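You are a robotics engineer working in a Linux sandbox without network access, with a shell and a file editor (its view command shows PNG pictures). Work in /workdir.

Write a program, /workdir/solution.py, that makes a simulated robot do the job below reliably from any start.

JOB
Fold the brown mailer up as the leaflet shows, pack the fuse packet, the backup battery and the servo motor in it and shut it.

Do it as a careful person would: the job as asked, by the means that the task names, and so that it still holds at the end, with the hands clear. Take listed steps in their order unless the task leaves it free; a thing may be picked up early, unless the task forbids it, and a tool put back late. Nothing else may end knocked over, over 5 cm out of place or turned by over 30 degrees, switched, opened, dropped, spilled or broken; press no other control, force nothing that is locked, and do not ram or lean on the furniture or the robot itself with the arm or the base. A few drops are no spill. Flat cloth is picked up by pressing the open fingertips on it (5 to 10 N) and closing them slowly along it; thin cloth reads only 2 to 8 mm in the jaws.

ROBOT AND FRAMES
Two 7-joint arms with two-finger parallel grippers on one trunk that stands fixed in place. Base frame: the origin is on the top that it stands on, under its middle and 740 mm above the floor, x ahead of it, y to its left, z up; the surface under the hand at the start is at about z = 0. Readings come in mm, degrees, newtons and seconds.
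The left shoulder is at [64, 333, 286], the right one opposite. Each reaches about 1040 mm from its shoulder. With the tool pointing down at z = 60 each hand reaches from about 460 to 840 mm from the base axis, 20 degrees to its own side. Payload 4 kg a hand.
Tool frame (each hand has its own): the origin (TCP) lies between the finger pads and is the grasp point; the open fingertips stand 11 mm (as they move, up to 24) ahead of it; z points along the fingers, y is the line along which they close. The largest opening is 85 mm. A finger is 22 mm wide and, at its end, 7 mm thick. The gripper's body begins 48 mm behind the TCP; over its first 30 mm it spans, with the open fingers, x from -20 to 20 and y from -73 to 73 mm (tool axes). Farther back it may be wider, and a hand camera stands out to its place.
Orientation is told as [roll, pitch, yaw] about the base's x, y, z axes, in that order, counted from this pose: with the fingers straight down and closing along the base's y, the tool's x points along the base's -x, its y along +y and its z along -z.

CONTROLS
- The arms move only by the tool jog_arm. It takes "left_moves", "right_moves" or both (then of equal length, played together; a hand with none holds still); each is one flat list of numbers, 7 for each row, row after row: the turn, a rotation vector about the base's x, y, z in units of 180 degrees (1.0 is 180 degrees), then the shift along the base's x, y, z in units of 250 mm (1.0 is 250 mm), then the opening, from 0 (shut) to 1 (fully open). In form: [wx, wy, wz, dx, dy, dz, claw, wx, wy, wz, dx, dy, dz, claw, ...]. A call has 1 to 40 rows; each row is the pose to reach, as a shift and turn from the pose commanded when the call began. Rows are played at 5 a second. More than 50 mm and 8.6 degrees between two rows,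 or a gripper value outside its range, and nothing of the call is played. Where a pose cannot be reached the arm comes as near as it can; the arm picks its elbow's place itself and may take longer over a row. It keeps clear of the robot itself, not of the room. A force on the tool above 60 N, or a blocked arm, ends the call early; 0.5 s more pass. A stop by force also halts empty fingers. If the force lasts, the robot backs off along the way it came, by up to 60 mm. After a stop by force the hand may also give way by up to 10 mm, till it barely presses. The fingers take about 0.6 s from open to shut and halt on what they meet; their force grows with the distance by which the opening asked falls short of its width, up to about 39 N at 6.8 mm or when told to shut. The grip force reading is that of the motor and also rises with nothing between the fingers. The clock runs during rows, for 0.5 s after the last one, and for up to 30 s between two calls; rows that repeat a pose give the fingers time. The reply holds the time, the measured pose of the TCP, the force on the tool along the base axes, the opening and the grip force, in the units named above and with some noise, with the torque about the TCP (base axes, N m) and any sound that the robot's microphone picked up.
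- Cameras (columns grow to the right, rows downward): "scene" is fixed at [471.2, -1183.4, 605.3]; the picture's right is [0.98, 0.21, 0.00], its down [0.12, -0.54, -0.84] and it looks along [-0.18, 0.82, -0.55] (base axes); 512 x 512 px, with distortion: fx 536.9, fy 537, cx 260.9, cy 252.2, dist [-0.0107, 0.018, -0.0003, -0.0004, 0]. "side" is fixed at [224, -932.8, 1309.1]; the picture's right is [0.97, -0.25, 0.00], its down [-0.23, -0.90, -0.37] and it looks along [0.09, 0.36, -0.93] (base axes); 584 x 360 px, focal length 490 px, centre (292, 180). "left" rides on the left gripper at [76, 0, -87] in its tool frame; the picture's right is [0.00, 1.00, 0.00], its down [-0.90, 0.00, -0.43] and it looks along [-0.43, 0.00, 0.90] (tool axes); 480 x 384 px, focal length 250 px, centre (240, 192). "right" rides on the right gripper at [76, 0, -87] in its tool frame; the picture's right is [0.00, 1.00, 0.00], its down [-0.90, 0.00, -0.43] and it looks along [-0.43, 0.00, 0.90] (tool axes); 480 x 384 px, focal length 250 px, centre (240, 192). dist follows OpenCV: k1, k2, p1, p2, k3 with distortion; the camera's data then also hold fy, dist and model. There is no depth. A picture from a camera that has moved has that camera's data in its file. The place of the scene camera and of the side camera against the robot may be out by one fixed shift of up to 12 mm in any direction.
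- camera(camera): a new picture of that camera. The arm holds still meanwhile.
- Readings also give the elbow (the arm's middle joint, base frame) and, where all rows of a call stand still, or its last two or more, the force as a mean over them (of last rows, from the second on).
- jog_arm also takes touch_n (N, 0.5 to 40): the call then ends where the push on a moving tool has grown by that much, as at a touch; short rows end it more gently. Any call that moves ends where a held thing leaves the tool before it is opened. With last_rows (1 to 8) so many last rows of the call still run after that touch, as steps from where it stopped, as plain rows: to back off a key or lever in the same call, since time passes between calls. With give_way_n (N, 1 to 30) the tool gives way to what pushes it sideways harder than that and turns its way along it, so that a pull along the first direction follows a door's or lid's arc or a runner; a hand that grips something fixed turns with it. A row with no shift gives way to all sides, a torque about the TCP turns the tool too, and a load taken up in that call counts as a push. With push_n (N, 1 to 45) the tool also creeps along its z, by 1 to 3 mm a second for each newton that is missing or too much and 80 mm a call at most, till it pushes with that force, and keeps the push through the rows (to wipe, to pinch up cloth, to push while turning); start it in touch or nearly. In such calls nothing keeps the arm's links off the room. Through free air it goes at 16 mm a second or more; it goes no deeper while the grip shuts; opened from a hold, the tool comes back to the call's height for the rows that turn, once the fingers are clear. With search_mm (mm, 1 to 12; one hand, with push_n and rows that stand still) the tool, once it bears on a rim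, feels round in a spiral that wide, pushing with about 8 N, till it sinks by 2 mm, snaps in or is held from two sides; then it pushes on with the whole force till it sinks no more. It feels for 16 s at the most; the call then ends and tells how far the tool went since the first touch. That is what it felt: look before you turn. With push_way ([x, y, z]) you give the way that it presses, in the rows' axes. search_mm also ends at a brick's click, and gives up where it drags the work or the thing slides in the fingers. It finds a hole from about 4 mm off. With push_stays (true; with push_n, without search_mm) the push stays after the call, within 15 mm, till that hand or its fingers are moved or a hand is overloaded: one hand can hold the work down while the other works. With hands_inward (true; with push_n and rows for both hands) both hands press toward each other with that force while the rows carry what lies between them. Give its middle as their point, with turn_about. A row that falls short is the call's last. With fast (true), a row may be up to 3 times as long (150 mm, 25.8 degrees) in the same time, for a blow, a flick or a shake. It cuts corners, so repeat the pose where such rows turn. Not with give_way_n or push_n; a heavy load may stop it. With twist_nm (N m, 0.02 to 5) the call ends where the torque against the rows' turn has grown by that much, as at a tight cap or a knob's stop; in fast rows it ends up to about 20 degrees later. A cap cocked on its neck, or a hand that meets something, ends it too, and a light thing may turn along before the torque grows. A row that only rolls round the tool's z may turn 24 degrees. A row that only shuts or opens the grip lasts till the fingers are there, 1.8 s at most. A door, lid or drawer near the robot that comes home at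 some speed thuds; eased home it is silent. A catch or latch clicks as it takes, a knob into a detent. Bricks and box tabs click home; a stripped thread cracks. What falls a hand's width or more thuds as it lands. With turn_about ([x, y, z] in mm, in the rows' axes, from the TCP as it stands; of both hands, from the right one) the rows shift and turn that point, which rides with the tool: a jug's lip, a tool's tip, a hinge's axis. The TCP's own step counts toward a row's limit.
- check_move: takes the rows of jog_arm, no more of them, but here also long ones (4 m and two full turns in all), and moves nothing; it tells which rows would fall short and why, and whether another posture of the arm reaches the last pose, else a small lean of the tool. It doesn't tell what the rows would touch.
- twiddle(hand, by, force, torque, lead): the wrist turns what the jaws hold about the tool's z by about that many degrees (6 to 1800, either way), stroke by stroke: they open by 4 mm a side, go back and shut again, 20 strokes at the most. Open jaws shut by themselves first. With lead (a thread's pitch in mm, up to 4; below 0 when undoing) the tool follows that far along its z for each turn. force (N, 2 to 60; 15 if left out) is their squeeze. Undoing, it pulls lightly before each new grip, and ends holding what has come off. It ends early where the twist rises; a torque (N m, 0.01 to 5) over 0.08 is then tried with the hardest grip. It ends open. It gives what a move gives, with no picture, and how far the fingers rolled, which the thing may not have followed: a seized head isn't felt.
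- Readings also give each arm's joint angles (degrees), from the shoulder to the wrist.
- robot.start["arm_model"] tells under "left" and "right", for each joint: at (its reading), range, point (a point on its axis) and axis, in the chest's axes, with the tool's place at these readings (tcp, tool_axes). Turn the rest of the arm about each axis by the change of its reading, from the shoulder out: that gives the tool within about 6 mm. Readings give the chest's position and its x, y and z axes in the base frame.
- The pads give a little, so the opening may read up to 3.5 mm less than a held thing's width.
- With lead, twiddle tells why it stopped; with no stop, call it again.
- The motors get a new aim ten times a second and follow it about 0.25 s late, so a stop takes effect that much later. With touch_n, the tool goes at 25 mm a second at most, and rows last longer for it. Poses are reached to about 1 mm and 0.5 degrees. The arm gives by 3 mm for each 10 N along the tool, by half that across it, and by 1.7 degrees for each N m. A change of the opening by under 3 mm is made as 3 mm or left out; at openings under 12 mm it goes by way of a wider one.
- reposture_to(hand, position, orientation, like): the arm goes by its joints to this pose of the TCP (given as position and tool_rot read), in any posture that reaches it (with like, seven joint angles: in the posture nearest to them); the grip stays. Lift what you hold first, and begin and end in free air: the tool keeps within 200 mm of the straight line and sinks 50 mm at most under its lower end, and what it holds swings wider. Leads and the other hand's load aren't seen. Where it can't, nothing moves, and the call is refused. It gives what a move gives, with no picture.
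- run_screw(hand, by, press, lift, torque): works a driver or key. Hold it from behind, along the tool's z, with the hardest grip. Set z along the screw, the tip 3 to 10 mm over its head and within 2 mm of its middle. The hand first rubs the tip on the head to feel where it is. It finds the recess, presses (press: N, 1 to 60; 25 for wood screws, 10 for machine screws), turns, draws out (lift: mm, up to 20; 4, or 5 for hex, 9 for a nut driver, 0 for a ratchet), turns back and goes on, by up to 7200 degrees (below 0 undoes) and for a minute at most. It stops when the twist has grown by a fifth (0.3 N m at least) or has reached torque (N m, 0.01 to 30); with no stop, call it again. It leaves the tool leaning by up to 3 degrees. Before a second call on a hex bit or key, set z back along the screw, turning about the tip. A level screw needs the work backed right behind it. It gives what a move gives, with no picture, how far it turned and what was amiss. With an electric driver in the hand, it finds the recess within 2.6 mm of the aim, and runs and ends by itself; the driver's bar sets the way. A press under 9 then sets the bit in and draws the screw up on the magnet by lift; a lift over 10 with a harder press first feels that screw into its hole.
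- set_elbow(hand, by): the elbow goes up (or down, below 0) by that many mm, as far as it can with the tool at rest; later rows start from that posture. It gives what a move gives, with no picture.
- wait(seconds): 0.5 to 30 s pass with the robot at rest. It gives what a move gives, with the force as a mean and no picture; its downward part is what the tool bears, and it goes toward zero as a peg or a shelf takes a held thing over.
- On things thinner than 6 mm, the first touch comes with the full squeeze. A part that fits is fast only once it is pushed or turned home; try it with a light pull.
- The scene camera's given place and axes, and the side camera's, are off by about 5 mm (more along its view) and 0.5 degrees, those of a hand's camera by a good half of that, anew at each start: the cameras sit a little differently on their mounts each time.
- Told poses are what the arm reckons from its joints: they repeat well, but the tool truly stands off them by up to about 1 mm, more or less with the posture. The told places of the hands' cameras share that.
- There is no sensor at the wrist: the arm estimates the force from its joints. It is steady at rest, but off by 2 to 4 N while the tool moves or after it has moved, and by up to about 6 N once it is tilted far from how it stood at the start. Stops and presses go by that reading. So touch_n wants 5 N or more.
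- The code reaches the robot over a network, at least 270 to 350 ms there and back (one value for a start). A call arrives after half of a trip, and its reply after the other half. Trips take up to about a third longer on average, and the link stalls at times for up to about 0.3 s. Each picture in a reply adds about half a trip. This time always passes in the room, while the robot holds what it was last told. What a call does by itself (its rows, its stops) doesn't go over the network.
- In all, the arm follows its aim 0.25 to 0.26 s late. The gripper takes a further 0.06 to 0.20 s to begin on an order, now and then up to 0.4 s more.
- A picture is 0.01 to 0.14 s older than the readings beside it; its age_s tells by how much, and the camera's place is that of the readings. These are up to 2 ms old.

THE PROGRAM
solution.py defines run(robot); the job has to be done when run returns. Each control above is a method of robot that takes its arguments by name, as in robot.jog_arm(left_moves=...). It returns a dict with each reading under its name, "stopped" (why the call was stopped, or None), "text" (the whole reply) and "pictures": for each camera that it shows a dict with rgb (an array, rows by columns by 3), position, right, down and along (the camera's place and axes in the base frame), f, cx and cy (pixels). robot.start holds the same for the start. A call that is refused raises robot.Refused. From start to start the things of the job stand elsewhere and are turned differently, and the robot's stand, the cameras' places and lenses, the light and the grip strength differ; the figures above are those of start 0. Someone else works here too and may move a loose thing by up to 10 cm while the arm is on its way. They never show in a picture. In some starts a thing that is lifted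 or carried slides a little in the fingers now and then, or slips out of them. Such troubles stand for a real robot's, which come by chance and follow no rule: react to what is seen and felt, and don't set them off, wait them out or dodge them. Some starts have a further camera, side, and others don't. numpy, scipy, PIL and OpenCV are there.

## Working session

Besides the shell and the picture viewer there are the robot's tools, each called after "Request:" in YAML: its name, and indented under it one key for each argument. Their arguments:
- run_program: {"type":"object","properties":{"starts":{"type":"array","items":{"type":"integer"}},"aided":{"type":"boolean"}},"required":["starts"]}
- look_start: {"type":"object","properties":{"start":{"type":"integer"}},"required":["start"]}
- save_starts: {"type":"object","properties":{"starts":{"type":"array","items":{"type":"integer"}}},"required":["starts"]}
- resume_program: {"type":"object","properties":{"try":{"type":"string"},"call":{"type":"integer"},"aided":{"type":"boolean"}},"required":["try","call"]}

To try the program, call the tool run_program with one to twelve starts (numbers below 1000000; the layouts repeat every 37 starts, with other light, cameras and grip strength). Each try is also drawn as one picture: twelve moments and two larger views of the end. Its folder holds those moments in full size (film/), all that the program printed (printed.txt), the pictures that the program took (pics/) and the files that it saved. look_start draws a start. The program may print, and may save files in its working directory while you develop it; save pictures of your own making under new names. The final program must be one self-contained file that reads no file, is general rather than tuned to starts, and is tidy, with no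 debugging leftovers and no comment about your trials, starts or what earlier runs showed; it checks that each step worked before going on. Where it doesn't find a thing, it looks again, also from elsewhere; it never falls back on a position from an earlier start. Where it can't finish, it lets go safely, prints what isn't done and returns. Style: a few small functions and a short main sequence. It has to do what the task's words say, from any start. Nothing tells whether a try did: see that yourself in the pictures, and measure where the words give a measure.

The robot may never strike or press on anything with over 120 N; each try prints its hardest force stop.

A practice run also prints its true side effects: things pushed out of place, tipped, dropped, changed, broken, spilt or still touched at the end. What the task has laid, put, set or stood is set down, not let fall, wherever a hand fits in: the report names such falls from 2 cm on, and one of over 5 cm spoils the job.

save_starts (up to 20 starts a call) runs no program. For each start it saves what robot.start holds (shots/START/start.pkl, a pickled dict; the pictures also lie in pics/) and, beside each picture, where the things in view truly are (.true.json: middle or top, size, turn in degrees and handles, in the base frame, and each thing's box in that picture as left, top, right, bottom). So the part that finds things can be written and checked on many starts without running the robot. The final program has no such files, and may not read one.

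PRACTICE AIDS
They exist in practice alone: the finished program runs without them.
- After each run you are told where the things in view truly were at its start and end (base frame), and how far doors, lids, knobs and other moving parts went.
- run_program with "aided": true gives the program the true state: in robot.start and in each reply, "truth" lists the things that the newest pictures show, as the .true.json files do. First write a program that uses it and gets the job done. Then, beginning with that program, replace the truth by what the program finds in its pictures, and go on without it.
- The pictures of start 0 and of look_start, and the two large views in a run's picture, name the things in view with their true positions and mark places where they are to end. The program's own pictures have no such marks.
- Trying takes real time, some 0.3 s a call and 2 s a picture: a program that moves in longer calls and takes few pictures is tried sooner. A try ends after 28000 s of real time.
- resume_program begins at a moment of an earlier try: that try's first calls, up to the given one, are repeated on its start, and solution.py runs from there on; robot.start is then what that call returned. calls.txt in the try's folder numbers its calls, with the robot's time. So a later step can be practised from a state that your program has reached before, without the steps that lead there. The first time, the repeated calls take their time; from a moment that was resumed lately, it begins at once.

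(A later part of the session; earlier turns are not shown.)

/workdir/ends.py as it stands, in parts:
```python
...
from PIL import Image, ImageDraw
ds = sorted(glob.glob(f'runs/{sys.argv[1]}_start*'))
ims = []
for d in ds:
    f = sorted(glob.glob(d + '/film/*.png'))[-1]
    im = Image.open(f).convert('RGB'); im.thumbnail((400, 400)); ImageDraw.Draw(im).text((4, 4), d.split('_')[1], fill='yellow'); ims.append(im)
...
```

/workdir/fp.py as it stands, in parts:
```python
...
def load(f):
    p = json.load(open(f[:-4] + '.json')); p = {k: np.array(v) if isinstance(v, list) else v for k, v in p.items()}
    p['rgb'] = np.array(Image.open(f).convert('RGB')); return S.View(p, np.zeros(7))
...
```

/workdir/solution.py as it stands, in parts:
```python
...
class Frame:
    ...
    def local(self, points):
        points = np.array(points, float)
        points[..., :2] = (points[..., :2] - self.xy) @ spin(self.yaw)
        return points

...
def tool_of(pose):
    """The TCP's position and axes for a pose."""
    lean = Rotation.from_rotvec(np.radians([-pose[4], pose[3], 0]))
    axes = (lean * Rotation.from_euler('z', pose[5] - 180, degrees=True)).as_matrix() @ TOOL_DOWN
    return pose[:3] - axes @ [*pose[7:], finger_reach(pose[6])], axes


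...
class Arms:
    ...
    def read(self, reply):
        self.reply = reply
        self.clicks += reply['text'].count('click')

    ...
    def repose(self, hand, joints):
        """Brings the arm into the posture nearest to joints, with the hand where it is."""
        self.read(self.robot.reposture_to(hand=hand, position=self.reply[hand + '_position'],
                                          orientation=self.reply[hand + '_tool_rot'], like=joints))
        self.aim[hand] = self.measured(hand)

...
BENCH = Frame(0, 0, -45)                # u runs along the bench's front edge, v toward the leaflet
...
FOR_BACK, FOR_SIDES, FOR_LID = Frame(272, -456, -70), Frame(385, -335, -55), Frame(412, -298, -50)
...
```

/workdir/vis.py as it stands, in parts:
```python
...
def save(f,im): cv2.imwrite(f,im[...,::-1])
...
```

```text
truly, at the end (base frame, mm): brown mailer middle [408.0, -303.0, 2.0], turned -49.0 degrees; fuse packet middle [374.0, -263.0, 12.0], turned -140.0 degrees; brown mailer inside top [411.0, -300.0, 3.0], turned -49.0 degrees; backup battery middle [444.0, -344.0, 12.0], turned 41.0 degrees; servo motor middle [417.0, -300.0, 12.0], turned -139.0 degrees; pink cloth middle [146.0, -24.0, 17.0], its own corners [[87.0, -79.0, 1.0], [165.0, -61.0, 1.0], [229.0, 74.0, 1.0], [116.0, 59.0, 6.0]], 26% lying open; brown mailer right wall top middle [470.0, -375.0, 65.0], turned to 89.8 degrees (shut 90.0, open 0.0); brown mailer right front ear middle [446.0, -396.0, 32.0], turned to 89.5 degrees (shut 90.0, open 0.0); brown mailer right lid wing middle [465.0, -367.0, 39.0], turned to 92.5 degrees (shut 90.0, open 0.0); brown mailer lid middle [408.0, -303.0, 62.0], turned to 91.1 degrees (shut 90.0, open 0.0); brown mailer right outer wall middle [472.0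, -377.0, 33.0], turned to 89.6 degrees (shut 90.0, open 0.0); brown mailer right inner wall middle [468.0, -372.0, 34.0], turned to 89.5 degrees (shut 90.0, open 0.0); brown mailer front wall middle [364.0, -341.0, 33.0], turned to 89.2 degrees (shut 90.0, open 0.0); brown mailer tuck flap middle [367.0, -339.0, 32.0], turned to 88.5 degrees (shut 90.0, open 0.0); brown mailer left wall top middle [346.0, -231.0, 65.0], turned to 90.8 degrees (shut 90.0, open 0.0); brown mailer right back ear middle [494.0, -354.0, 31.0], turned to 89.5 degrees (shut 90.0, open 0.0)
truly, parts that move: brown mailer right inner wall turns from 90 (shut) to 0 (open) degrees: 0 at the start, 0 to 126.4 on the way, 89.5 at the end; brown mailer right wall top turns from 90 (shut) to 0 (open) degrees: 0 at the start, 0 to 91.4 on the way, 89.8 at the end; brown mailer right outer wall turns from 90 (shut) to 0 (open) degrees: -0 at the start, -0 to 90.5 on the way, 89.6 at the end; brown mailer right front ear turns from 90 (shut) to 0 (open) degrees: -0 at the start, -15 to 150.2 on the way, 89.5 at the end; brown mailer left lid wing turns from 90 (shut) to 0 (open) degrees: 0 at the start, -16.8 to 169.5 on the way, 96.6 at the end; brown mailer tuck flap turns from 90 (shut) to 0 (open) degrees: -0 at the start, -0 to 127.1 on the way, 88.5 at the end; brown mailer right back ear turns from 90 (shut) to 0 (open) degrees: 0 at the start, -35.5 to 144.5 on the way, 89.5 at the end; brown mailer lid turns from 90 (shut) to 0 (open) degrees: -0 at the start, -10.1 to 91.2 on the way, 91.1 at the end

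start 146: the program ran to its end; ended at 730 s after 295 calls; force stops 0; side effects: none; picture: runs/111_start146/film.png
truly, at the start (base frame, mm): brown mailer middle [311.0, -369.0, 2.0], turned 79.0 degrees; fuse packet middle [536.0, -481.0, 9.0], turned -110.0 degrees; brown mailer inside top [307.0, -368.0, 3.0], turned 79.0 degrees; backup battery middle [640.0, -520.0, 9.0], turned 40.0 degrees; servo motor middle [411.0, -607.0, 9.0], turned -174.0 degrees; leaflet middle [618.0, -189.0, 133.0], turned -49.0 degrees; brown mailer left front ear middle [373.0, -504.0, 2.0], turned to -0.0 degrees (shut 90.0, open 0.0); brown mailer right inner wall middle [350.0, -173.0, 2.0], turned to 0.0 degrees (shut 90.0, open 0.0); brown mailer right wall top middle [343.0, -207.0, 2.0], turned to 0.0 degrees (shut 90.0, open 0.0); brown mailer left wall top middle [279.0, -530.0, 2.0], turned to 0.0 degrees (shut 90.0, open 0.0); brown mailer left inner wall middle [272.0, -564.0, 2.0], turned to 0.0 degrees (shut 90.0, open 0.0); brown mailer front wall middle [398.0, -386.0, 2.0], turned to 0.0 degrees (shut 90.0, open 0.0); brown mailer left outer wall middle [285.0, -496.0, 2.0], turned to -0.0 degrees (shut 90.0, open 0.0); brown mailer right front ear middle [420.0, -268.0, 2.0], turned to -0.0 degrees (shut 90.0, open 0.0); brown mailer right outer wall middle [336.0, -241.0, 2.0], turned to -0.0 degrees (shut 90.0, open 0.0); model arm hand middle [820.0, -682.0, 270.0], turned to -0.0 degrees (shut -15.0, open 90.0)
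truly, at the end (base frame, mm): brown mailer middle [409.0, -304.0, 2.0], turned -50.0 degrees; fuse packet middle [374.0, -265.0, 12.0], turned -140.0 degrees; brown mailer inside top [412.0, -302.0, 3.0], turned -50.0 degrees; backup battery middle [445.0, -344.0, 12.0], turned 40.0 degrees; servo motor middle [418.0, -301.0, 12.0], turned -140.0 degrees; pink cloth middle [146.0, -24.0, 17.0], its own corners [[87.0, -79.0, 1.0], [165.0, -61.0, 1.0], [229.0, 74.0, 1.0], [116.0, 59.0, 6.0]], 26% lying open; brown mailer right wall top middle [470.0, -377.0, 65.0], turned to 88.4 degrees (shut 90.0, open 0.0); brown mailer right front ear middle [446.0, -398.0, 32.0], turned to 89.5 degrees (shut 90.0, open 0.0); brown mailer right lid wing middle [465.0, -369.0, 39.0], turned to 93.8 degrees (shut 90.0, open 0.0); brown mailer lid middle [409.0, -304.0, 62.0], turned to 91.2 degrees (shut 90.0, open 0.0); brown mailer right outer wall middle [473.0, -379.0, 33.0], turned to 89.6 degrees (shut 90.0, open 0.0); brown mailer right inner wall middle [468.0, -374.0, 34.0], turned to 90.9 degrees (shut 90.0, open 0.0); brown mailer front wall middle [365.0, -342.0, 33.0], turned to 89.2 degrees (shut 90.0, open 0.0); brown mailer tuck flap middle [367.0, -340.0, 32.0], turned to 88.4 degrees (shut 90.0, open 0.0); brown mailer left wall top middle [347.0, -232.0, 64.0], turned to 92.6 degrees (shut 90.0, open 0.0); brown mailer right back ear middle [494.0, -357.0, 31.0], turned to 89.5 degrees (shut 90.0, open 0.0)
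truly, parts that move: brown mailer left front ear turns from 90 (shut) to 0 (open) degrees: -0 at the start, -25.6 to 151.1 on the way, 90 at the end; brown mailer right inner wall turns from 90 (shut) to 0 (open) degrees: 0 at the start, 0 to 125.8 on the way, 90.9 at the end; brown mailer right wall top turns from 90 (shut) to 0 (open) degrees: 0 at the start, 0 to 90.2 on the way, 88.4 at the end; brown mailer left wall top turns from 90 (shut) to 0 (open) degrees: 0 at the start, -0.2 to 94 on the way, 92.6 at the end; brown mailer left inner wall turns from 90 (shut) to 0 (open) degrees: 0 at the start, -0.1 to 137.7 on the way, 86.7 at the end; brown mailer front wall turns from 90 (shut) to 0 (open) degrees: 0 at the start, 0 to 145.7 on the way, 89.2 at the end; brown mailer left outer wall turns from 90 (shut) to 0 (open) degrees: -0 at the start, -0.1 to 90.5 on the way, 90.4 at the end; brown mailer right front ear turns from 90 (shut) to 0 (open) degrees: -0 at the start, -25.6 to 150.2 on the way, 89.5 at the end

start 148: the program ran to its end; ended at 773 s after 311 calls; force stops 0; side effects: none; picture: runs/111_start148/film.png
truly, at the start (base frame, mm): brown mailer middle [321.0, -348.0, 2.0], turned 25.0 degrees; fuse packet middle [529.0, -576.0, 9.0], turned 109.0 degrees; brown mailer inside top [319.0, -344.0, 3.0], turned 25.0 degrees; backup battery middle [571.0, -485.0, 9.0], turned -31.0 degrees; servo motor middle [368.0, -654.0, 9.0], turned 173.0 degrees; leaflet middle [593.0, -135.0, 133.0], turned -45.0 degrees; brown mailer front wall middle [359.0, -428.0, 2.0], turned to 0.0 degrees (shut 90.0, open 0.0); brown mailer left front ear middle [249.0, -478.0, 2.0], turned to -0.0 degrees (shut 90.0, open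 0.0); brown mailer right front ear middle [467.0, -376.0, 2.0], turned to -0.0 degrees (shut 90.0, open 0.0); brown mailer right lid wing middle [346.0, -141.0, 2.0], turned to 0.0 degrees (shut 90.0, open 0.0); brown mailer right back ear middle [393.0, -217.0, 2.0], turned to 0.0 degrees (shut 90.0, open 0.0); brown mailer right inner wall middle [501.0, -264.0, 2.0], turned to 0.0 degrees (shut 90.0, open 0.0); brown mailer right wall top middle [470.0, -278.0, 2.0], turned to 0.0 degrees (shut 90.0, open 0.0); model arm hand middle [820.0, -682.0, 270.0], turned to -0.0 degrees (shut -15.0, open 90.0); model arm forearm middle [820.0, -670.0, 213.0], turned to -0.0 degrees (shut -15.0, open 95.0); brown mailer left outer wall middle [203.0, -403.0, 2.0], turned to -0.0 degrees (shut 90.0, open 0.0)
truly, at the end (base frame, mm): brown mailer middle [418.0, -300.0, 2.0], turned -51.0 degrees; fuse packet middle [383.0, -259.0, 12.0], turned 39.0 degrees; servo motor middle [408.0, -305.0, 12.0], turned 38.0 degrees; pink cloth middle [146.0, -24.0, 17.0], its own corners [[87.0, -79.0, 1.0], [165.0, -61.0, 1.0], [229.0, 74.0, 1.0], [116.0, 59.0, 6.0]], 26% lying open; brown mailer right wall top middle [478.0, -374.0, 65.0], turned to 86.0 degrees (shut 90.0, open 0.0); brown mailer right lid wing middle [472.0, -366.0, 39.0], turned to 94.1 degrees (shut 90.0, open 0.0); brown mailer lid middle [418.0, -300.0, 62.0], turned to 91.2 degrees (shut 90.0, open 0.0); brown mailer right outer wall middle [480.0, -377.0, 33.0], turned to 89.6 degrees (shut 90.0, open 0.0); brown mailer right inner wall middle [475.0, -371.0, 34.0], turned to 93.4 degrees (shut 90.0, open 0.0); brown mailer front wall middle [373.0, -337.0, 33.0], turned to 89.2 degrees (shut 90.0, open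 0.0); brown mailer tuck flap middle [375.0, -335.0, 32.0], turned to 88.4 degrees (shut 90.0, open 0.0); brown mailer left wall top middle [358.0, -226.0, 64.0], turned to 91.4 degrees (shut 90.0, open 0.0); blue cloth middle [-11.0, -152.0, 23.0], its own corners [[-11.0, -145.0, 1.0], [40.0, -192.0, 1.0], [78.0, -187.0, 3.0], [-72.0, -102.0, 16.0]], 18% lying open; brown mailer left outer wall middle [356.0, -224.0, 33.0], turned to 89.6 degrees (shut 90.0, open 0.0); brown mailer left front ear middle [333.0, -247.0, 32.0], turned to 89.5 degrees (shut 90.0, open 0.0); brown mailer left inner wall middle [360.0, -229.0, 33.0], turned to 88.0 degrees (shut 90.0, open 0.0)
truly, parts that move: brown mailer front wall turns from 90 (shut) to 0 (open) degrees: 0 at the start, 0 to 146.9 on the way, 89.2 at the end; brown mailer left front ear turns from 90 (shut) to 0 (open) degrees: -0 at the start, -27.9 to 150.9 on the way, 89.5 at the end; brown mailer right front ear turns from 90 (shut) to 0 (open) degrees: -0 at the start, -27.9 to 151.3 on the way, 89.5 at the end; brown mailer right lid wing turns from 90 (shut) to 0 (open) degrees: 0 at the start, -0.8 to 170.4 on the way, 94.1 at the end; brown mailer right back ear turns from 90 (shut) to 0 (open) degrees: 0 at the start, -29.3 to 144.3 on the way, 89.5 at the end; brown mailer right inner wall turns from 90 (shut) to 0 (open) degrees: 0 at the start, 0 to 124.4 on the way, 93.4 at the end; brown mailer right wall top turns from 90 (shut) to 0 (open) degrees: 0 at the start, -1 to 88.3 on the way, 86 at the end; model arm hand turns from -15 (shut) to 90 (open) degrees: -0 at the start, -0 to -0 on the way, -0 at the end

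start 150: the program ran to its end; ended at 763 s after 310 calls; force stops 0; side effects: none; picture: runs/111_start150/film.png
truly, at the start (base frame, mm): brown mailer middle [230.0, -425.0, 2.0], turned -40.0 degrees; fuse packet middle [588.0, -406.0, 9.0], turned 167.0 degrees; brown mailer inside top [232.0, -422.0, 3.0], turned -40.0 degrees; backup battery middle [497.0, -514.0, 9.0], turned 150.0 degrees; servo motor middle [400.0, -654.0, 9.0], turned 14.0 degrees; leaflet middle [557.0, -131.0, 133.0], turned -43.0 degrees; brown mailer right wall top middle [355.0, -531.0, 2.0], turned to 0.0 degrees (shut 90.0, open 0.0); brown mailer right outer wall middle [329.0, -509.0, 2.0], turned to -0.0 degrees (shut 90.0, open 0.0); brown mailer right inner wall middle [382.0, -553.0, 2.0], turned to 0.0 degrees (shut 90.0, open 0.0); brown mailer right back ear middle [378.0, -435.0, 2.0], turned to 0.0 degrees (shut 90.0, open 0.0); brown mailer right front ear middle [265.0, -569.0, 2.0], turned to -0.0 degrees (shut 90.0, open 0.0); brown mailer right lid wing middle [428.0, -361.0, 2.0], turned to 0.0 degrees (shut 90.0, open 0.0); brown mailer back wall middle [287.0, -357.0, 2.0], turned to -0.0 degrees (shut 90.0, open 0.0); brown mailer front wall middle [172.0, -492.0, 2.0], turned to 0.0 degrees (shut 90.0, open 0.0); brown mailer lid middle [344.0, -290.0, 2.0], turned to -0.0 degrees (shut 90.0, open 0.0); brown mailer tuck flap middle [398.0, -226.0, 2.0], turned to -0.0 degrees (shut 90.0, open 0.0)
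truly, at the end (base frame, mm): brown mailer middle [414.0, -299.0, 2.0], turned -49.0 degrees; fuse packet middle [380.0, -258.0, 12.0], turned 41.0 degrees; brown mailer inside top [417.0, -297.0, 3.0], turned -49.0 degrees; backup battery middle [450.0, -339.0, 12.0], turned 41.0 degrees; servo motor middle [405.0, -305.0, 12.0], turned 40.0 degrees; pink cloth middle [146.0, -24.0, 17.0], its own corners [[87.0, -79.0, 1.0], [165.0, -61.0, 1.0], [229.0, 74.0, 1.0], [116.0, 59.0, 6.0]], 26% lying open; brown mailer right wall top middle [476.0, -372.0, 65.0], turned to 87.2 degrees (shut 90.0, open 0.0); brown mailer right lid wing middle [470.0, -363.0, 39.0], turned to 95.3 degrees (shut 90.0, open 0.0); brown mailer lid middle [414.0, -299.0, 62.0], turned to 91.1 degrees (shut 90.0, open 0.0); brown mailer right outer wall middle [478.0, -374.0, 33.0], turned to 89.6 degrees (shut 90.0, open 0.0); brown mailer right inner wall middle [473.0, -369.0, 34.0], turned to 92.1 degrees (shut 90.0, open 0.0); brown mailer front wall middle [370.0, -337.0, 33.0], turned to 89.2 degrees (shut 90.0, open 0.0); brown mailer tuck flap middle [372.0, -335.0, 32.0], turned to 88.4 degrees (shut 90.0, open 0.0); brown mailer left wall top middle [352.0, -227.0, 64.0], turned to 92.4 degrees (shut 90.0, open 0.0); brown mailer right back ear middle [500.0, -351.0, 31.0], turned to 89.5 degrees (shut 90.0, open 0.0); blue cloth middle [-11.0, -152.0, 23.0], its own corners [[-11.0, -145.0, 1.0], [40.0, -192.0, 1.0], [78.0, -187.0, 3.0], [-72.0, -102.0, 16.0]], 18% lying open
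truly, parts that move: brown mailer right wall top turns from 90 (shut) to 0 (open) degrees: 0 at the start, -0.2 to 88.8 on the way, 87.2 at the end; brown mailer right outer wall turns from 90 (shut) to 0 (open) degrees: -0 at the start, -0 to 90.4 on the way, 89.6 at the end; brown mailer right inner wall turns from 90 (shut) to 0 (open) degrees: 0 at the start, 0 to 127.6 on the way, 92.1 at the end; brown mailer right back ear turns from 90 (shut) to 0 (open) degrees: 0 at the start, -39.6 to 145.6 on the way, 89.5 at the end; brown mailer right front ear turns from 90 (shut) to 0 (open) degrees: -0 at the start, -19.6 to 148.2 on the way, 89.5 at the end; brown mailer right lid wing turns from 90 (shut) to 0 (open) degrees: 0 at the start, -0.9 to 172 on the way, 95.3 at the end; brown mailer back wall turns from 90 (shut) to 0 (open) degrees: -0 at the start, -0 to 151.1 on the way, 91.2 at the end; brown mailer front wall turns from 90 (shut) to 0 (open) degrees: 0 at the start, 0 to 143.5 on the way, 89.2 at the end

start 151: the program ran to its end; ended at 741 s after 314 calls; force stops 0; side effects: none; picture: runs/111_start151/film.png
truly, at the start (base frame, mm): brown mailer middle [330.0, -442.0, 2.0], turned -62.0 degrees; fuse packet middle [628.0, -485.0, 9.0], turned 43.0 degrees; brown mailer inside top [333.0, -440.0, 3.0], turned -62.0 degrees; backup battery middle [339.0, -667.0, 9.0], turned -51.0 degrees; servo motor middle [410.0, -711.0, 9.0], turned 141.0 degrees; leaflet middle [621.0, -161.0, 133.0], turned -44.0 degrees; pink cloth middle [146.0, -24.0, 17.0], its own corners [[87.0, -79.0, 1.0], [165.0, -61.0, 1.0], [229.0, 74.0, 1.0], [116.0, 59.0, 6.0]], 26% lying open; brown mailer left lid wing middle [435.0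, -262.0, 2.0], turned to 0.0 degrees (shut 90.0, open 0.0); brown mailer right front ear middle [309.0, -589.0, 2.0], turned to -0.0 degrees (shut 90.0, open 0.0); brown mailer left back ear middle [351.0, -295.0, 2.0], turned to 0.0 degrees (shut 90.0, open 0.0); brown mailer left inner wall middle [237.0, -266.0, 2.0], turned to 0.0 degrees (shut 90.0, open 0.0); brown mailer left wall top middle [253.0, -296.0, 2.0], turned to 0.0 degrees (shut 90.0, open 0.0); brown mailer right inner wall middle [423.0, -618.0, 2.0], turned to 0.0 degrees (shut 90.0, open 0.0); brown mailer right wall top middle [407.0, -588.0, 2.0], turned to 0.0 degrees (shut 90.0, open 0.0); brown mailer right outer wall middle [391.0, -557.0, 2.0], turned to -0.0 degrees (shut 90.0, open 0.0); brown mailer left outer wall middle [269.0, -327.0, 2.0], turned to -0.0 degrees (shut 90.0, open 0.0)
truly, at the end (base frame, mm): brown mailer middle [415.0, -297.0, 2.0], turned -48.0 degrees; fuse packet middle [377.0, -258.0, 12.0], turned 42.0 degrees; brown mailer inside top [418.0, -294.0, 3.0], turned -48.0 degrees; backup battery middle [450.0, -335.0, 12.0], turned -138.0 degrees; servo motor middle [405.0, -301.0, 12.0], turned 42.0 degrees; pink cloth middle [146.0, -24.0, 17.0], its own corners [[87.0, -79.0, 1.0], [165.0, -61.0, 1.0], [229.0, 74.0, 1.0], [116.0, 59.0, 6.0]], 26% lying open; brown mailer right wall top middle [478.0, -368.0, 65.0], turned to 88.7 degrees (shut 90.0, open 0.0); brown mailer right front ear middle [454.0, -390.0, 32.0], turned to 89.5 degrees (shut 90.0, open 0.0); brown mailer right lid wing middle [472.0, -361.0, 39.0], turned to 93.2 degrees (shut 90.0, open 0.0); brown mailer lid middle [415.0, -297.0, 62.0], turned to 91.1 degrees (shut 90.0, open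 0.0); brown mailer front wall middle [372.0, -336.0, 33.0], turned to 89.2 degrees (shut 90.0, open 0.0); brown mailer right outer wall middle [480.0, -371.0, 33.0], turned to 89.6 degrees (shut 90.0, open 0.0); brown mailer right inner wall middle [476.0, -365.0, 34.0], turned to 90.7 degrees (shut 90.0, open 0.0); brown mailer tuck flap middle [374.0, -334.0, 32.0], turned to 88.4 degrees (shut 90.0, open 0.0); brown mailer left wall top middle [351.0, -226.0, 64.0], turned to 92.3 degrees (shut 90.0, open 0.0); brown mailer right back ear middle [501.0, -347.0, 31.0], turned to 89.5 degrees (shut 90.0, open 0.0)
truly, parts that move: brown mailer left lid wing turns from 90 (shut) to 0 (open) degrees: 0 at the start, -16.8 to 169.1 on the way, 95 at the end; brown mailer right front ear turns from 90 (shut) to 0 (open) degrees: -0 at the start, -16.2 to 151.3 on the way, 89.5 at the end; brown mailer left back ear turns from 90 (shut) to 0 (open) degrees: 0 at the start, -40.8 to 143.5 on the way, 89.8 at the end; brown mailer left inner wall turns from 90 (shut) to 0 (open) degrees: 0 at the start, 0 to 138.2 on the way, 87 at the end; brown mailer left wall top turns from 90 (shut) to 0 (open) degrees: 0 at the start, -0.1 to 93.8 on the way, 92.3 at the end; brown mailer right inner wall turns from 90 (shut) to 0 (open) degrees: 0 at the start, 0 to 128 on the way, 90.7 at the end; brown mailer right wall top turns from 90 (shut) to 0 (open) degrees: 0 at the start, -0.2 to 90.3 on the way, 88.7 at the end; brown mailer right outer wall turns from 90 (shut) to 0 (open) degrees: -0 at the start, -0 to 90.4 on the way, 89.6 at the end

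start 152: the program ran to its end; ended at 750 s after 317 calls; force stops 0; side effects: none; picture: runs/111_start152/film.png
truly, at the start (base frame, mm): brown mailer middle [225.0, -430.0, 2.0], turned -64.0 degrees; fuse packet middle [470.0, -621.0, 9.0], turned 86.0 degrees; brown mailer inside top [228.0, -428.0, 3.0], turned -64.0 degrees; backup battery middle [507.0, -554.0, 9.0], turned 124.0 degrees; servo motor middle [565.0, -471.0, 9.0], turned -99.0 degrees; leaflet middle [569.0, -128.0, 133.0], turned -45.0 degrees; brown mailer right inner wall middle [313.0, -608.0, 2.0], turned to 0.0 degrees (shut 90.0, open 0.0); brown mailer right back ear middle [357.0, -499.0, 2.0], turned to 0.0 degrees (shut 90.0, open 0.0); brown mailer right wall top middle [298.0, -578.0, 2.0], turned to 0.0 degrees (shut 90.0, open 0.0); brown mailer right lid wing middle [432.0, -450.0, 2.0], turned to 0.0 degrees (shut 90.0, open 0.0); brown mailer right outer wall middle [282.0, -546.0, 2.0], turned to -0.0 degrees (shut 90.0, open 0.0); brown mailer left lid wing middle [335.0, -252.0, 2.0], turned to 0.0 degrees (shut 90.0, open 0.0); brown mailer tuck flap middle [458.0, -314.0, 2.0], turned to -0.0 degrees (shut 90.0, open 0.0); brown mailer right front ear middle [200.0, -577.0, 2.0], turned to -0.0 degrees (shut 90.0, open 0.0); brown mailer lid middle [383.0, -352.0, 2.0], turned to -0.0 degrees (shut 90.0, open 0.0); brown mailer back wall middle [305.0, -390.0, 2.0], turned to -0.0 degrees (shut 90.0, open 0.0)
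truly, at the end (base frame, mm): brown mailer middle [418.0, -301.0, 2.0], turned -49.0 degrees; fuse packet middle [382.0, -260.0, 12.0], turned 40.0 degrees; servo motor middle [426.0, -296.0, 12.0], turned -139.0 degrees; pink cloth middle [146.0, -24.0, 17.0], its own corners [[87.0, -79.0, 1.0], [165.0, -61.0, 1.0], [229.0, 74.0, 1.0], [116.0, 59.0, 6.0]], 26% lying open; brown mailer right wall top middle [481.0, -373.0, 65.0], turned to 87.6 degrees (shut 90.0, open 0.0); brown mailer right front ear middle [456.0, -394.0, 32.0], turned to 89.5 degrees (shut 90.0, open 0.0); brown mailer right lid wing middle [475.0, -365.0, 39.0], turned to 92.4 degrees (shut 90.0, open 0.0); brown mailer lid middle [419.0, -300.0, 62.0], turned to 91.1 degrees (shut 90.0, open 0.0); brown mailer front wall middle [374.0, -338.0, 33.0], turned to 89.2 degrees (shut 90.0, open 0.0); brown mailer right outer wall middle [483.0, -375.0, 33.0], turned to 89.6 degrees (shut 90.0, open 0.0); brown mailer right inner wall middle [478.0, -370.0, 34.0], turned to 91.8 degrees (shut 90.0, open 0.0); brown mailer tuck flap middle [377.0, -336.0, 32.0], turned to 88.5 degrees (shut 90.0, open 0.0); brown mailer left wall top middle [356.0, -229.0, 64.0], turned to 92.6 degrees (shut 90.0, open 0.0); brown mailer right back ear middle [504.0, -352.0, 31.0], turned to 89.5 degrees (shut 90.0, open 0.0); blue cloth middle [-11.0, -152.0, 23.0], its own corners [[-11.0, -145.0, 1.0], [40.0, -192.0, 1.0], [78.0, -187.0, 3.0], [-72.0, -102.0, 16.0]], 18% lying open; brown mailer left outer wall middle [354.0, -226.0, 33.0], turned to 89.6 degrees (shut 90.0, open 0.0)
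truly, parts that move: brown mailer right inner wall turns from 90 (shut) to 0 (open) degrees: 0 at the start, 0 to 125.9 on the way, 91.8 at the end; brown mailer right back ear turns from 90 (shut) to 0 (open) degrees: 0 at the start, -37.6 to 146.7 on the way, 89.5 at the end; brown mailer right wall top turns from 90 (shut) to 0 (open) degrees: 0 at the start, -0.1 to 89.3 on the way, 87.6 at the end; brown mailer right lid wing turns from 90 (shut) to 0 (open) degrees: 0 at the start, -0.7 to 170.3 on the way, 92.4 at the end; brown mailer right outer wall turns from 90 (shut) to 0 (open) degrees: -0 at the start, -0.1 to 90.4 on the way, 89.6 at the end; brown mailer left lid wing turns from 90 (shut) to 0 (open) degrees: 0 at the start, -13.8 to 172 on the way, 97.9 at the end; brown mailer tuck flap turns from 90 (shut) to 0 (open) degrees: -0 at the start, -0.1 to 125.7 on the way, 88.5 at the end; brown mailer right front ear turns from 90 (shut) to 0 (open) degrees: -0 at the start, -8.1 to 149.9 on the way, 89.5 at the end

start 168: the program ran to its end; ended at 774 s after 309 calls; force stops 0; side effects: none; picture: runs/111_start168/film.png
truly, at the start (base frame, mm): brown mailer middle [237.0, -415.0, 2.0], turned -39.0 degrees; fuse packet middle [497.0, -568.0, 9.0], turned 4.0 degrees; brown mailer inside top [240.0, -412.0, 3.0], turned -39.0 degrees; backup battery middle [539.0, -402.0, 9.0], turned 174.0 degrees; servo motor middle [603.0, -542.0, 9.0], turned -77.0 degrees; brown mailer right inner wall middle [391.0, -541.0, 2.0], turned to 0.0 degrees (shut 90.0, open 0.0); brown mailer right wall top middle [364.0, -520.0, 2.0], turned to 0.0 degrees (shut 90.0, open 0.0); leaflet middle [564.0, -127.0, 133.0], turned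 -44.0 degrees; brown mailer right outer wall middle [338.0, -497.0, 2.0], turned to -0.0 degrees (shut 90.0, open 0.0); brown mailer right back ear middle [386.0, -424.0, 2.0], turned to 0.0 degrees (shut 90.0, open 0.0); model arm hand middle [820.0, -681.0, 270.0], turned to -0.0 degrees (shut -15.0, open 90.0); model arm forearm middle [820.0, -670.0, 213.0], turned to -0.0 degrees (shut -15.0, open 95.0); brown mailer right front ear middle [274.0, -559.0, 2.0], turned to -0.0 degrees (shut 90.0, open 0.0); brown mailer right lid wing middle [435.0, -348.0, 2.0], turned to 0.0 degrees (shut 90.0, open 0.0); brown mailer tuck flap middle [403.0, -214.0, 2.0], turned to -0.0 degrees (shut 90.0, open 0.0); model arm upper link middle [820.0, -660.0, 129.0], turned to -0.0 degrees (shut -15.0, open 55.0)
truly, at the end (base frame, mm): brown mailer middle [418.0, -299.0, 2.0], turned -49.0 degrees; fuse packet middle [381.0, -259.0, 12.0], turned 40.0 degrees; brown mailer inside top [421.0, -296.0, 3.0], turned -49.0 degrees; backup battery middle [453.0, -337.0, 12.0], turned 41.0 degrees; servo motor middle [424.0, -296.0, 12.0], turned -139.0 degrees; pink cloth middle [146.0, -24.0, 17.0], its own corners [[87.0, -79.0, 1.0], [165.0, -61.0, 1.0], [229.0, 74.0, 1.0], [116.0, 59.0, 6.0]], 26% lying open; brown mailer right wall top middle [480.0, -371.0, 65.0], turned to 88.0 degrees (shut 90.0, open 0.0); brown mailer right front ear middle [456.0, -392.0, 32.0], turned to 89.5 degrees (shut 90.0, open 0.0); brown mailer right lid wing middle [474.0, -363.0, 39.0], turned to 95.3 degrees (shut 90.0, open 0.0); brown mailer lid middle [418.0, -299.0, 62.0], turned to 91.2 degrees (shut 90.0, open 0.0); brown mailer front wall middle [374.0, -337.0, 33.0], turned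 to 89.2 degrees (shut 90.0, open 0.0); brown mailer right outer wall middle [482.0, -374.0, 33.0], turned to 89.6 degrees (shut 90.0, open 0.0); brown mailer right inner wall middle [478.0, -368.0, 34.0], turned to 91.4 degrees (shut 90.0, open 0.0); brown mailer tuck flap middle [377.0, -335.0, 32.0], turned to 88.4 degrees (shut 90.0, open 0.0); brown mailer left wall top middle [356.0, -227.0, 64.0], turned to 91.3 degrees (shut 90.0, open 0.0); brown mailer right back ear middle [504.0, -351.0, 31.0], turned to 89.5 degrees (shut 90.0, open 0.0)
truly, parts that move: brown mailer right inner wall turns from 90 (shut) to 0 (open) degrees: 0 at the start, 0 to 126 on the way, 91.4 at the end; brown mailer right wall top turns from 90 (shut) to 0 (open) degrees: 0 at the start, 0 to 89.8 on the way, 88 at the end; brown mailer right outer wall turns from 90 (shut) to 0 (open) degrees: -0 at the start, -0 to 90.4 on the way, 89.6 at the end; brown mailer right back ear turns from 90 (shut) to 0 (open) degrees: 0 at the start, -36.7 to 146.4 on the way, 89.5 at the end; model arm hand turns from -15 (shut) to 90 (open) degrees: -0 at the start, -0 to -0 on the way, -0 at the end; model arm forearm turns from -15 (shut) to 95 (open) degrees: -0 at the start, -0 to -0 on the way, -0 at the end; brown mailer right front ear turns from 90 (shut) to 0 (open) degrees: -0 at the start, -17.6 to 152.2 on the way, 89.5 at the end; brown mailer right lid wing turns from 90 (shut) to 0 (open) degrees: 0 at the start, -0.5 to 170.4 on the way, 95.3 at the end
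```

```bash
cd /workdir && cat > inside.py <<'EOF'
import sys, glob, json, numpy as np
from PIL import Image, ImageDraw
S = type(sys)('S'); exec(open('solution.py').read(), S.__dict__)
ds = sorted(glob.glob(f'runs/{sys.argv[1]}_start*'))
sheet = Image.new('RGB', (4 * 400, 3 * 200 + 3 * 200))
def kind(f):
    p = json.load(open(f[:-4] + '.json')); pos = np.array(p['position']); l = S.FOR_LID.local(pos); b = S.BENCH.local(pos)
    if f.endswith('left.png'): return 'L'
    if abs(l[0]) < 25 and abs(pos[2] - 223) < 5 and l[1] < -80: return 'I'
    if abs(pos[2] - 213) < 4 and b[0] > 480 and np.linalg.norm(l[:2]) > 130: return 's'
    if pos[2] > 370: return 'H'
    return '.'
for i, d in enumerate(ds):
    fs = [f for f in sorted(glob.glob(d + '/pics/*.png')) if not f.split('/')[-1].startswith('000')]
    ks = ''.join(map(kind, fs)); print(d[-3:], len(fs), ks, 'repostures', open(d + '/calls.txt').read().count('reposture'), 'printed:', repr(open(d + '/printed.txt').read()))
    im = Image.open(fs[ks.rindex('I')]).convert('RGB').crop((40, 50, 440, 250)); ImageDraw.Draw(im).text((4, 4), d[-3:], fill='red'); sheet.paste(im, (i % 4 * 400, i // 4 * 400))
    im = Image.open(fs[-1]).convert('RGB').resize((250, 200)); sheet.paste(im, (i % 4 * 400, i // 4 * 400 + 200))
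    im = Image.open(sorted(glob.glob(d + '/film/*.png'))[-1]).convert('RGB'); w, h = im.size; im = im.crop((w // 2 - int(h * .375), 0, w // 2 + int(h * .375), h)).resize((150, 200)); sheet.paste(im, (i % 4 * 400 + 250, i // 4 * 400 + 200))
sheet.save(f'inside_{sys.argv[1]}.png')
EOF
python3 inside.py 111; sed -n '1,400p' runs/111_start141/calls.txt | grep -n -E "reposture|wait" | tr '\n' ';'
```

```text
139 45 H.HsssHL..........L.......L.IsIIsIIsI.....L.. repostures 4 printed: ''
140 44 H.HsssHL.........L.......L.IsIIsIIsI.....L.. repostures 4 printed: ''
141 49 H.HsssHL..............L.......L.IsIIsIIsI.....L.. repostures 6 printed: ''
142 47 H.HsssHHL...........L.......L.IsIIsIIsI.....L.. repostures 4 printed: ''
143 43 H.HssHL.........L.......L.IsIIsIIsI.....L.. repostures 4 printed: ''
145 48 H.HsssHL..........L.......L.IsIIsIIsIIsI.....L.. repostures 4 printed: ''
146 43 H.HssHL.........L.......L.IsIIsIIsI.....L.. repostures 4 printed: ''
148 45 H.HsssHL.........L........L.IsIIsIIsI.....L.. repostures 4 printed: ''
150 45 H.HsssHL..........L.......L.IsIIsIIsI.....L.. repostures 4 printed: ''
151 47 H.HsssHL.........L.......L.IsIIssHsIIsI.....L.. repostures 4 printed: ''
152 46 H.HsssHL..........L........L.IsIIsIIsI.....L.. repostures 4 printed: ''
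168 46 H.HssHHL...........L.......L.IsIIsIIsI.....L.. repostures 4 printed: ''
2:2 6.9 s reposture_to;3:3 9.3 s reposture_to;62:62 132.9 s reposture_to;63:63 135.2 s reposture_to;74:74 173.0 s wait;89:89 222.5 s wait;104:104 273.8 s wait;132:132 350.9 s wait;289:289 724.7 s reposture_to;290:290 728.0 s reposture_to;
```

View /workdir/inside_111.png

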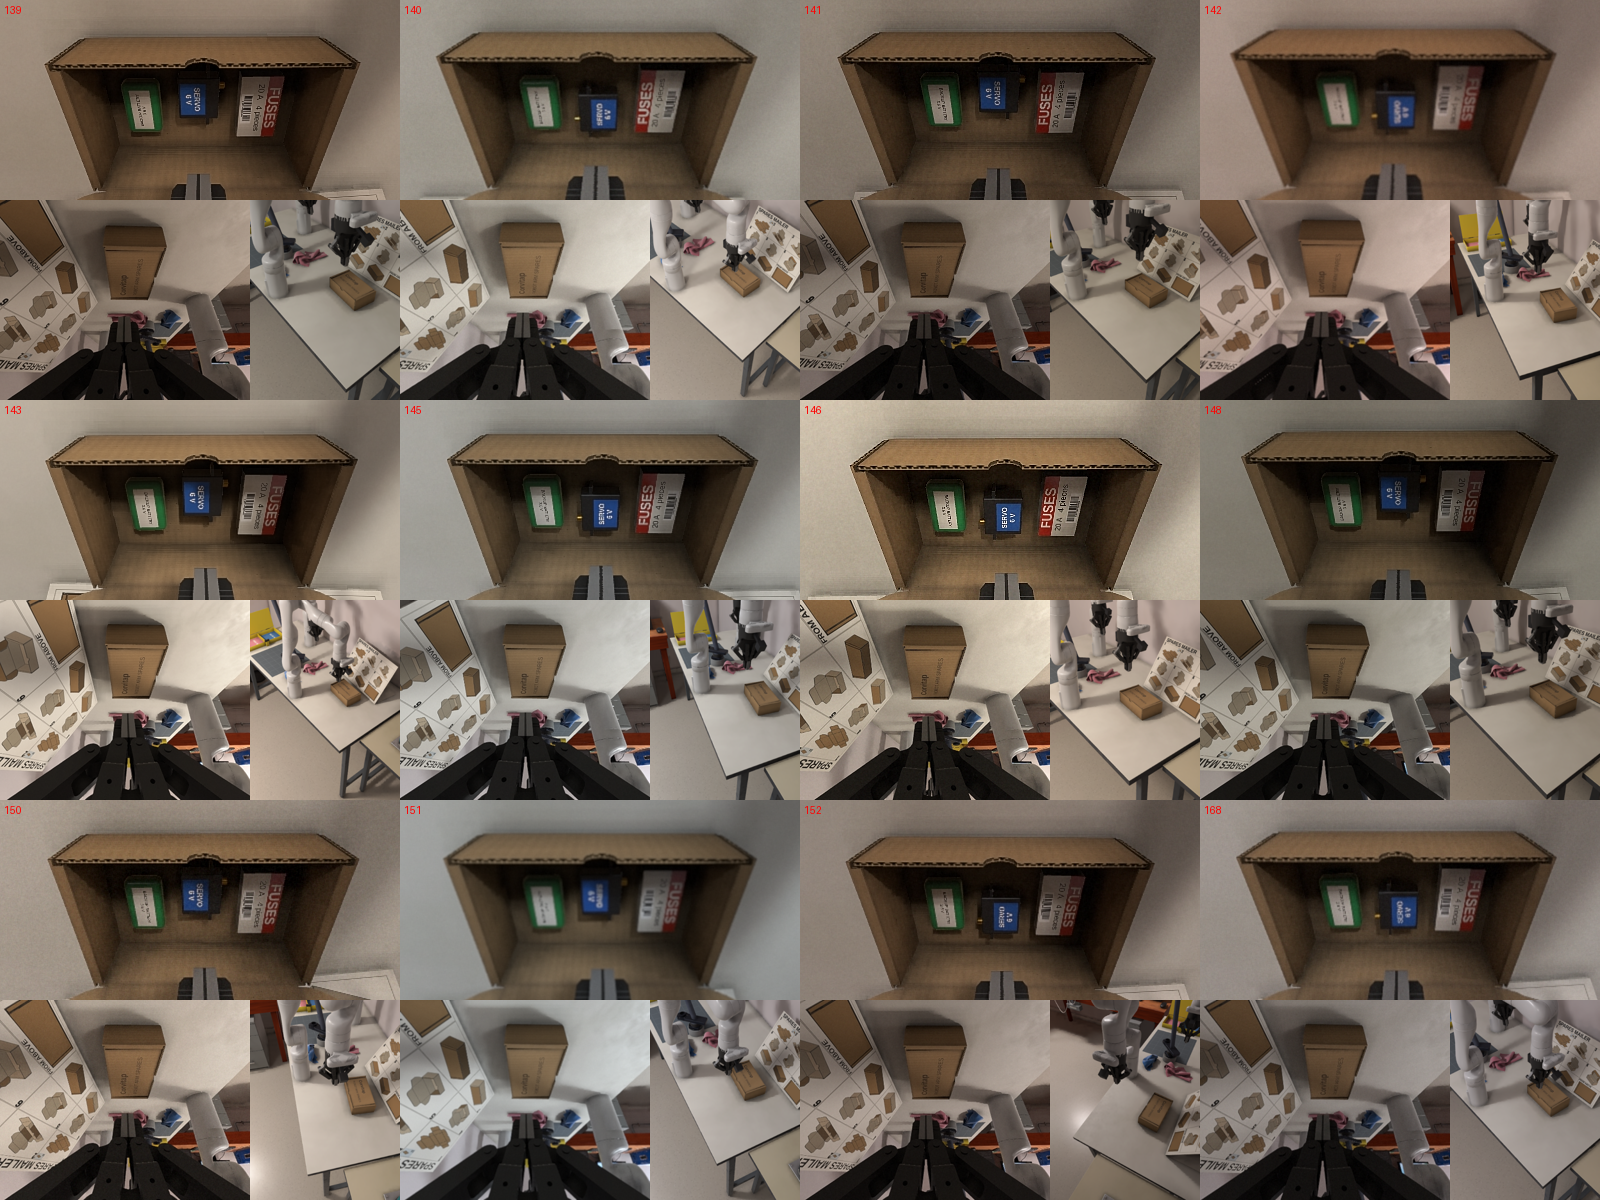

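```bash
cd /workdir && python3 - <<'EOF'
import glob
from PIL import Image, ImageDraw
a = [f for f in sorted(glob.glob('runs/111_start141/pics/*.png')) if '/000' not in f][8:16]
b = [f for f in sorted(glob.glob('runs/111_start145/pics/*.png')) if '/000' not in f]
b = [b[i] for i in (31, 32, 34, 35, 36, 37, 38, 39)]
sheet = Image.new('RGB', (4 * 360, 4 * 288))
for i, f in enumerate(a + b):
    im = Image.open(f).convert('RGB').resize((360, 288)); ImageDraw.Draw(im).text((4, 4), f[14:17] + ' ' + f.split('/')[-1], fill='red'); sheet.paste(im, (i % 4 * 360, i // 4 * 288))
sheet.save('look141.png')
EOF
sed -n '38,66p' runs/111_start141/calls.txt | tr '\n' ';'; grep -n "def raise_front" -A45 steps.py | grep -n "note" | cut -c1-170
```

```text
38 83.1 s camera;39 85.9 s jog_arm;40 86.2 s camera;41 90.8 s jog_arm;42 91.2 s camera;43 95.8 s jog_arm;44 99.9 s jog_arm;45 102.1 s jog_arm;46 104.4 s jog_arm;47 106.3 s jog_arm;48 108.1 s jog_arm;49 109.6 s jog_arm;50 111.3 s jog_arm;51 112.8 s jog_arm;52 114.5 s jog_arm;53 116.8 s jog_arm;54 120.7 s jog_arm;55 123.0 s jog_arm;56 126.1 s jog_arm;57 127.2 s jog_arm;58 128.3 s jog_arm;59 129.4 s jog_arm;60 130.5 s jog_arm;61 131.7 s jog_arm;62 132.9 s reposture_to;63 135.2 s reposture_to;64 136.9 s jog_arm;65 137.2 s camera;66 141.9 s jog_arm;19:383-    note(arms, 'pinned', box, hand='left', stretch=stretch)  # dev
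25:389-        note(arms, 'edge', box, hand='right')  # dev
30:394-        note(arms, 'lifted', box, hand='right')  # dev
35:399-    note(arms, 'over', box)  # dev
```

View /workdir/look141.png

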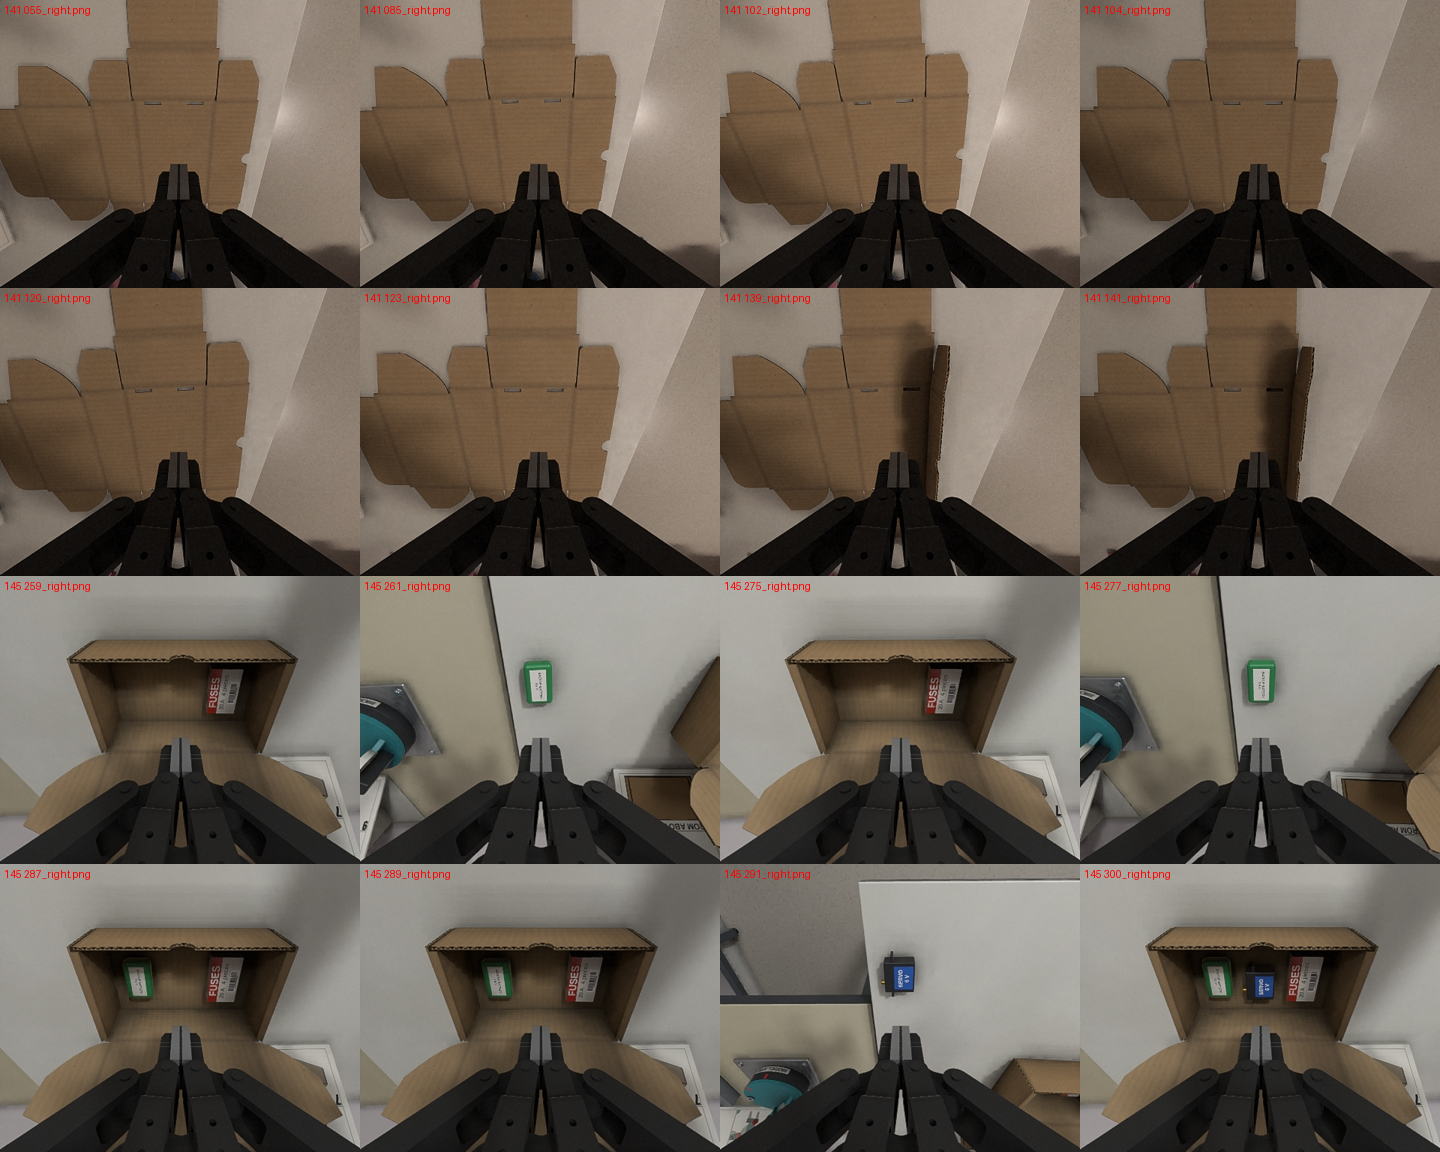

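```bash
cd /workdir && for d in runs/106_start*; do echo "== ${d:14}"; grep -E " (pinned|edge|lifted) " $d/log.txt | sed -E 's/^#[0-9]+ t[0-9]+ //; s/ gap .*J3 [-0-9]+//; s/  +/ /g' | cut -c1-130; done
```

```text
== 100
pinned err[ 4.8 -3.2 0.6] stretch=833.47 | | l [31 33 4] F[-3 7 22]
edge err[5.3 3.1 1.6] | | r [ 75 -115 0] F[ 2 -17 2] o[32 34 4]
lifted err[5.3 3.1 2.6] | front=63 | r [ 73 -81 57] F[ 2 -10 8]
== 101
pinned err[ 0.7 1. -0.2] stretch=874.19 | | l [27 34 5] F[-3 9 22]
edge err[ 1.4 10.5 2.8] | | r [ 75 -107 1] F[ 7 -15 2] o[28 35 5]
lifted err[ 0.6 14. 3.8] | front=3 | r [70 -3 54] F[1 0 0]
pinned err[-0.2 -0. 0.5] stretch=872.29 | front=3 | l [28 34 5] F[-4 9 21]
edge err[1.5 5.8 2.5] | front=3 | r [ 74 -112 1] F[ 4 -15 1] o[29 36 5]
lifted err[1.9 6.7 2.5] | front=58 | r [ 73 -82 52] F[ 5 -11 10]
== 114
pinned err[ 0.7 -1. 0.3] stretch=838.96 | | l [26 35 4] F[-5 8 22]
edge err[1.6 3. 1.3] | | r [ 74 -115 0] F[ 4 -17 2] o[27 36 4]
lifted err[1.6 3. 1.3] | front=62 | r [ 73 -82 56] F[ 2 -9 8]
== 123
pinned err[-0. -2.1 0.4] stretch=855.84 | | l [26 35 5] F[-3 6 22]
edge err[1.3 1.7 2.4] | | r [ 74 -115 1] F[ 4 -19 2] o[26 36 5]
lifted err[1.3 1.7 2.4] | front=59 | r [ 72 -84 56] F[ 1 -9 5]
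== 50
pinned err[ 3.8 -0.4 -0.1] stretch=816.51 | | l [32 33 4] F[-5 8 23]
edge err[5.2 3.9 1.9] | | r [ 75 -114 0] F[ 1 -17 0] o[32 35 4]
lifted err[5.2 3.9 1.9] | front=65 | r [ 74 -78 58] F[-1 -8 9]
== 70
pinned err[ 1.2 -0.6 0.3] stretch=839.09 | | l [26 34 4] F[-8 6 22]
edge err[2.4 5.3 1.3] | | r [ 74 -114 0] F[ 3 -17 1] o[26 35 4]
lifted err[2.7 6.3 1.3] | front=60 | r [ 72 -80 56] F[ 0 -10 8]
== 75
pinned err[ 3.1 -3.4 0.7] stretch=843.31 | | l [30 33 4] F[-6 7 22]
edge err[5.1 1.3 2.7] | | r [ 74 -116 1] F[ 2 -17 1] o[30 35 4]
lifted err[5.1 1.3 2.7] | front=63 | r [ 73 -81 57] F[ 4 -10 9]
== 85
pinned err[ 2.1 0.6 -0.2] stretch=787.27 | | l [26 34 4] F[-3 7 25]
edge err[3.5 7.5 1.8] | | r [ 74 -110 1] F[ 4 -16 6] o[26 37 4]
lifted err[2.8 8.8 2.8] | front=63 | r [ 72 -75 57] F[ 2 -7 9]
== 86
pinned err[ 3.7 -1.8 0.6] stretch=851.95 | | l [26 34 3] F[-8 4 22]
edge err[4.1 2.3 1.6] | | r [ 73 -117 1] F[ 3 -16 1] o[26 35 3]
lifted err[4.1 2.3 1.6] | front=7 | r [ 69 -61 54] F[ 0 -3 0]
pinned err[ 2.1 -2.3 0.6] stretch=853.79 | front=7 | l [26 35 4] F[-5 7 22]
edge err[2.9 2.7 2.6] | front=8 | r [ 74 -114 1] F[ 4 -17 3] o[26 35 4]
lifted err[3.3 3.6 2.6] | front=57 | r [ 72 -86 43] F[ 1 -9 4]
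== 90
pinned err[ 4.7 -2.1 0.2] stretch=835.49 | | l [31 32 4] F[-7 8 22]
edge err[6. 3.1 2.2] | | r [ 75 -115 1] F[ 3 -17 -2] o[31 34 4]
lifted err[6. 3.1 2.2] | front=63 | r [ 74 -80 57] F[ 2 -8 8]
```

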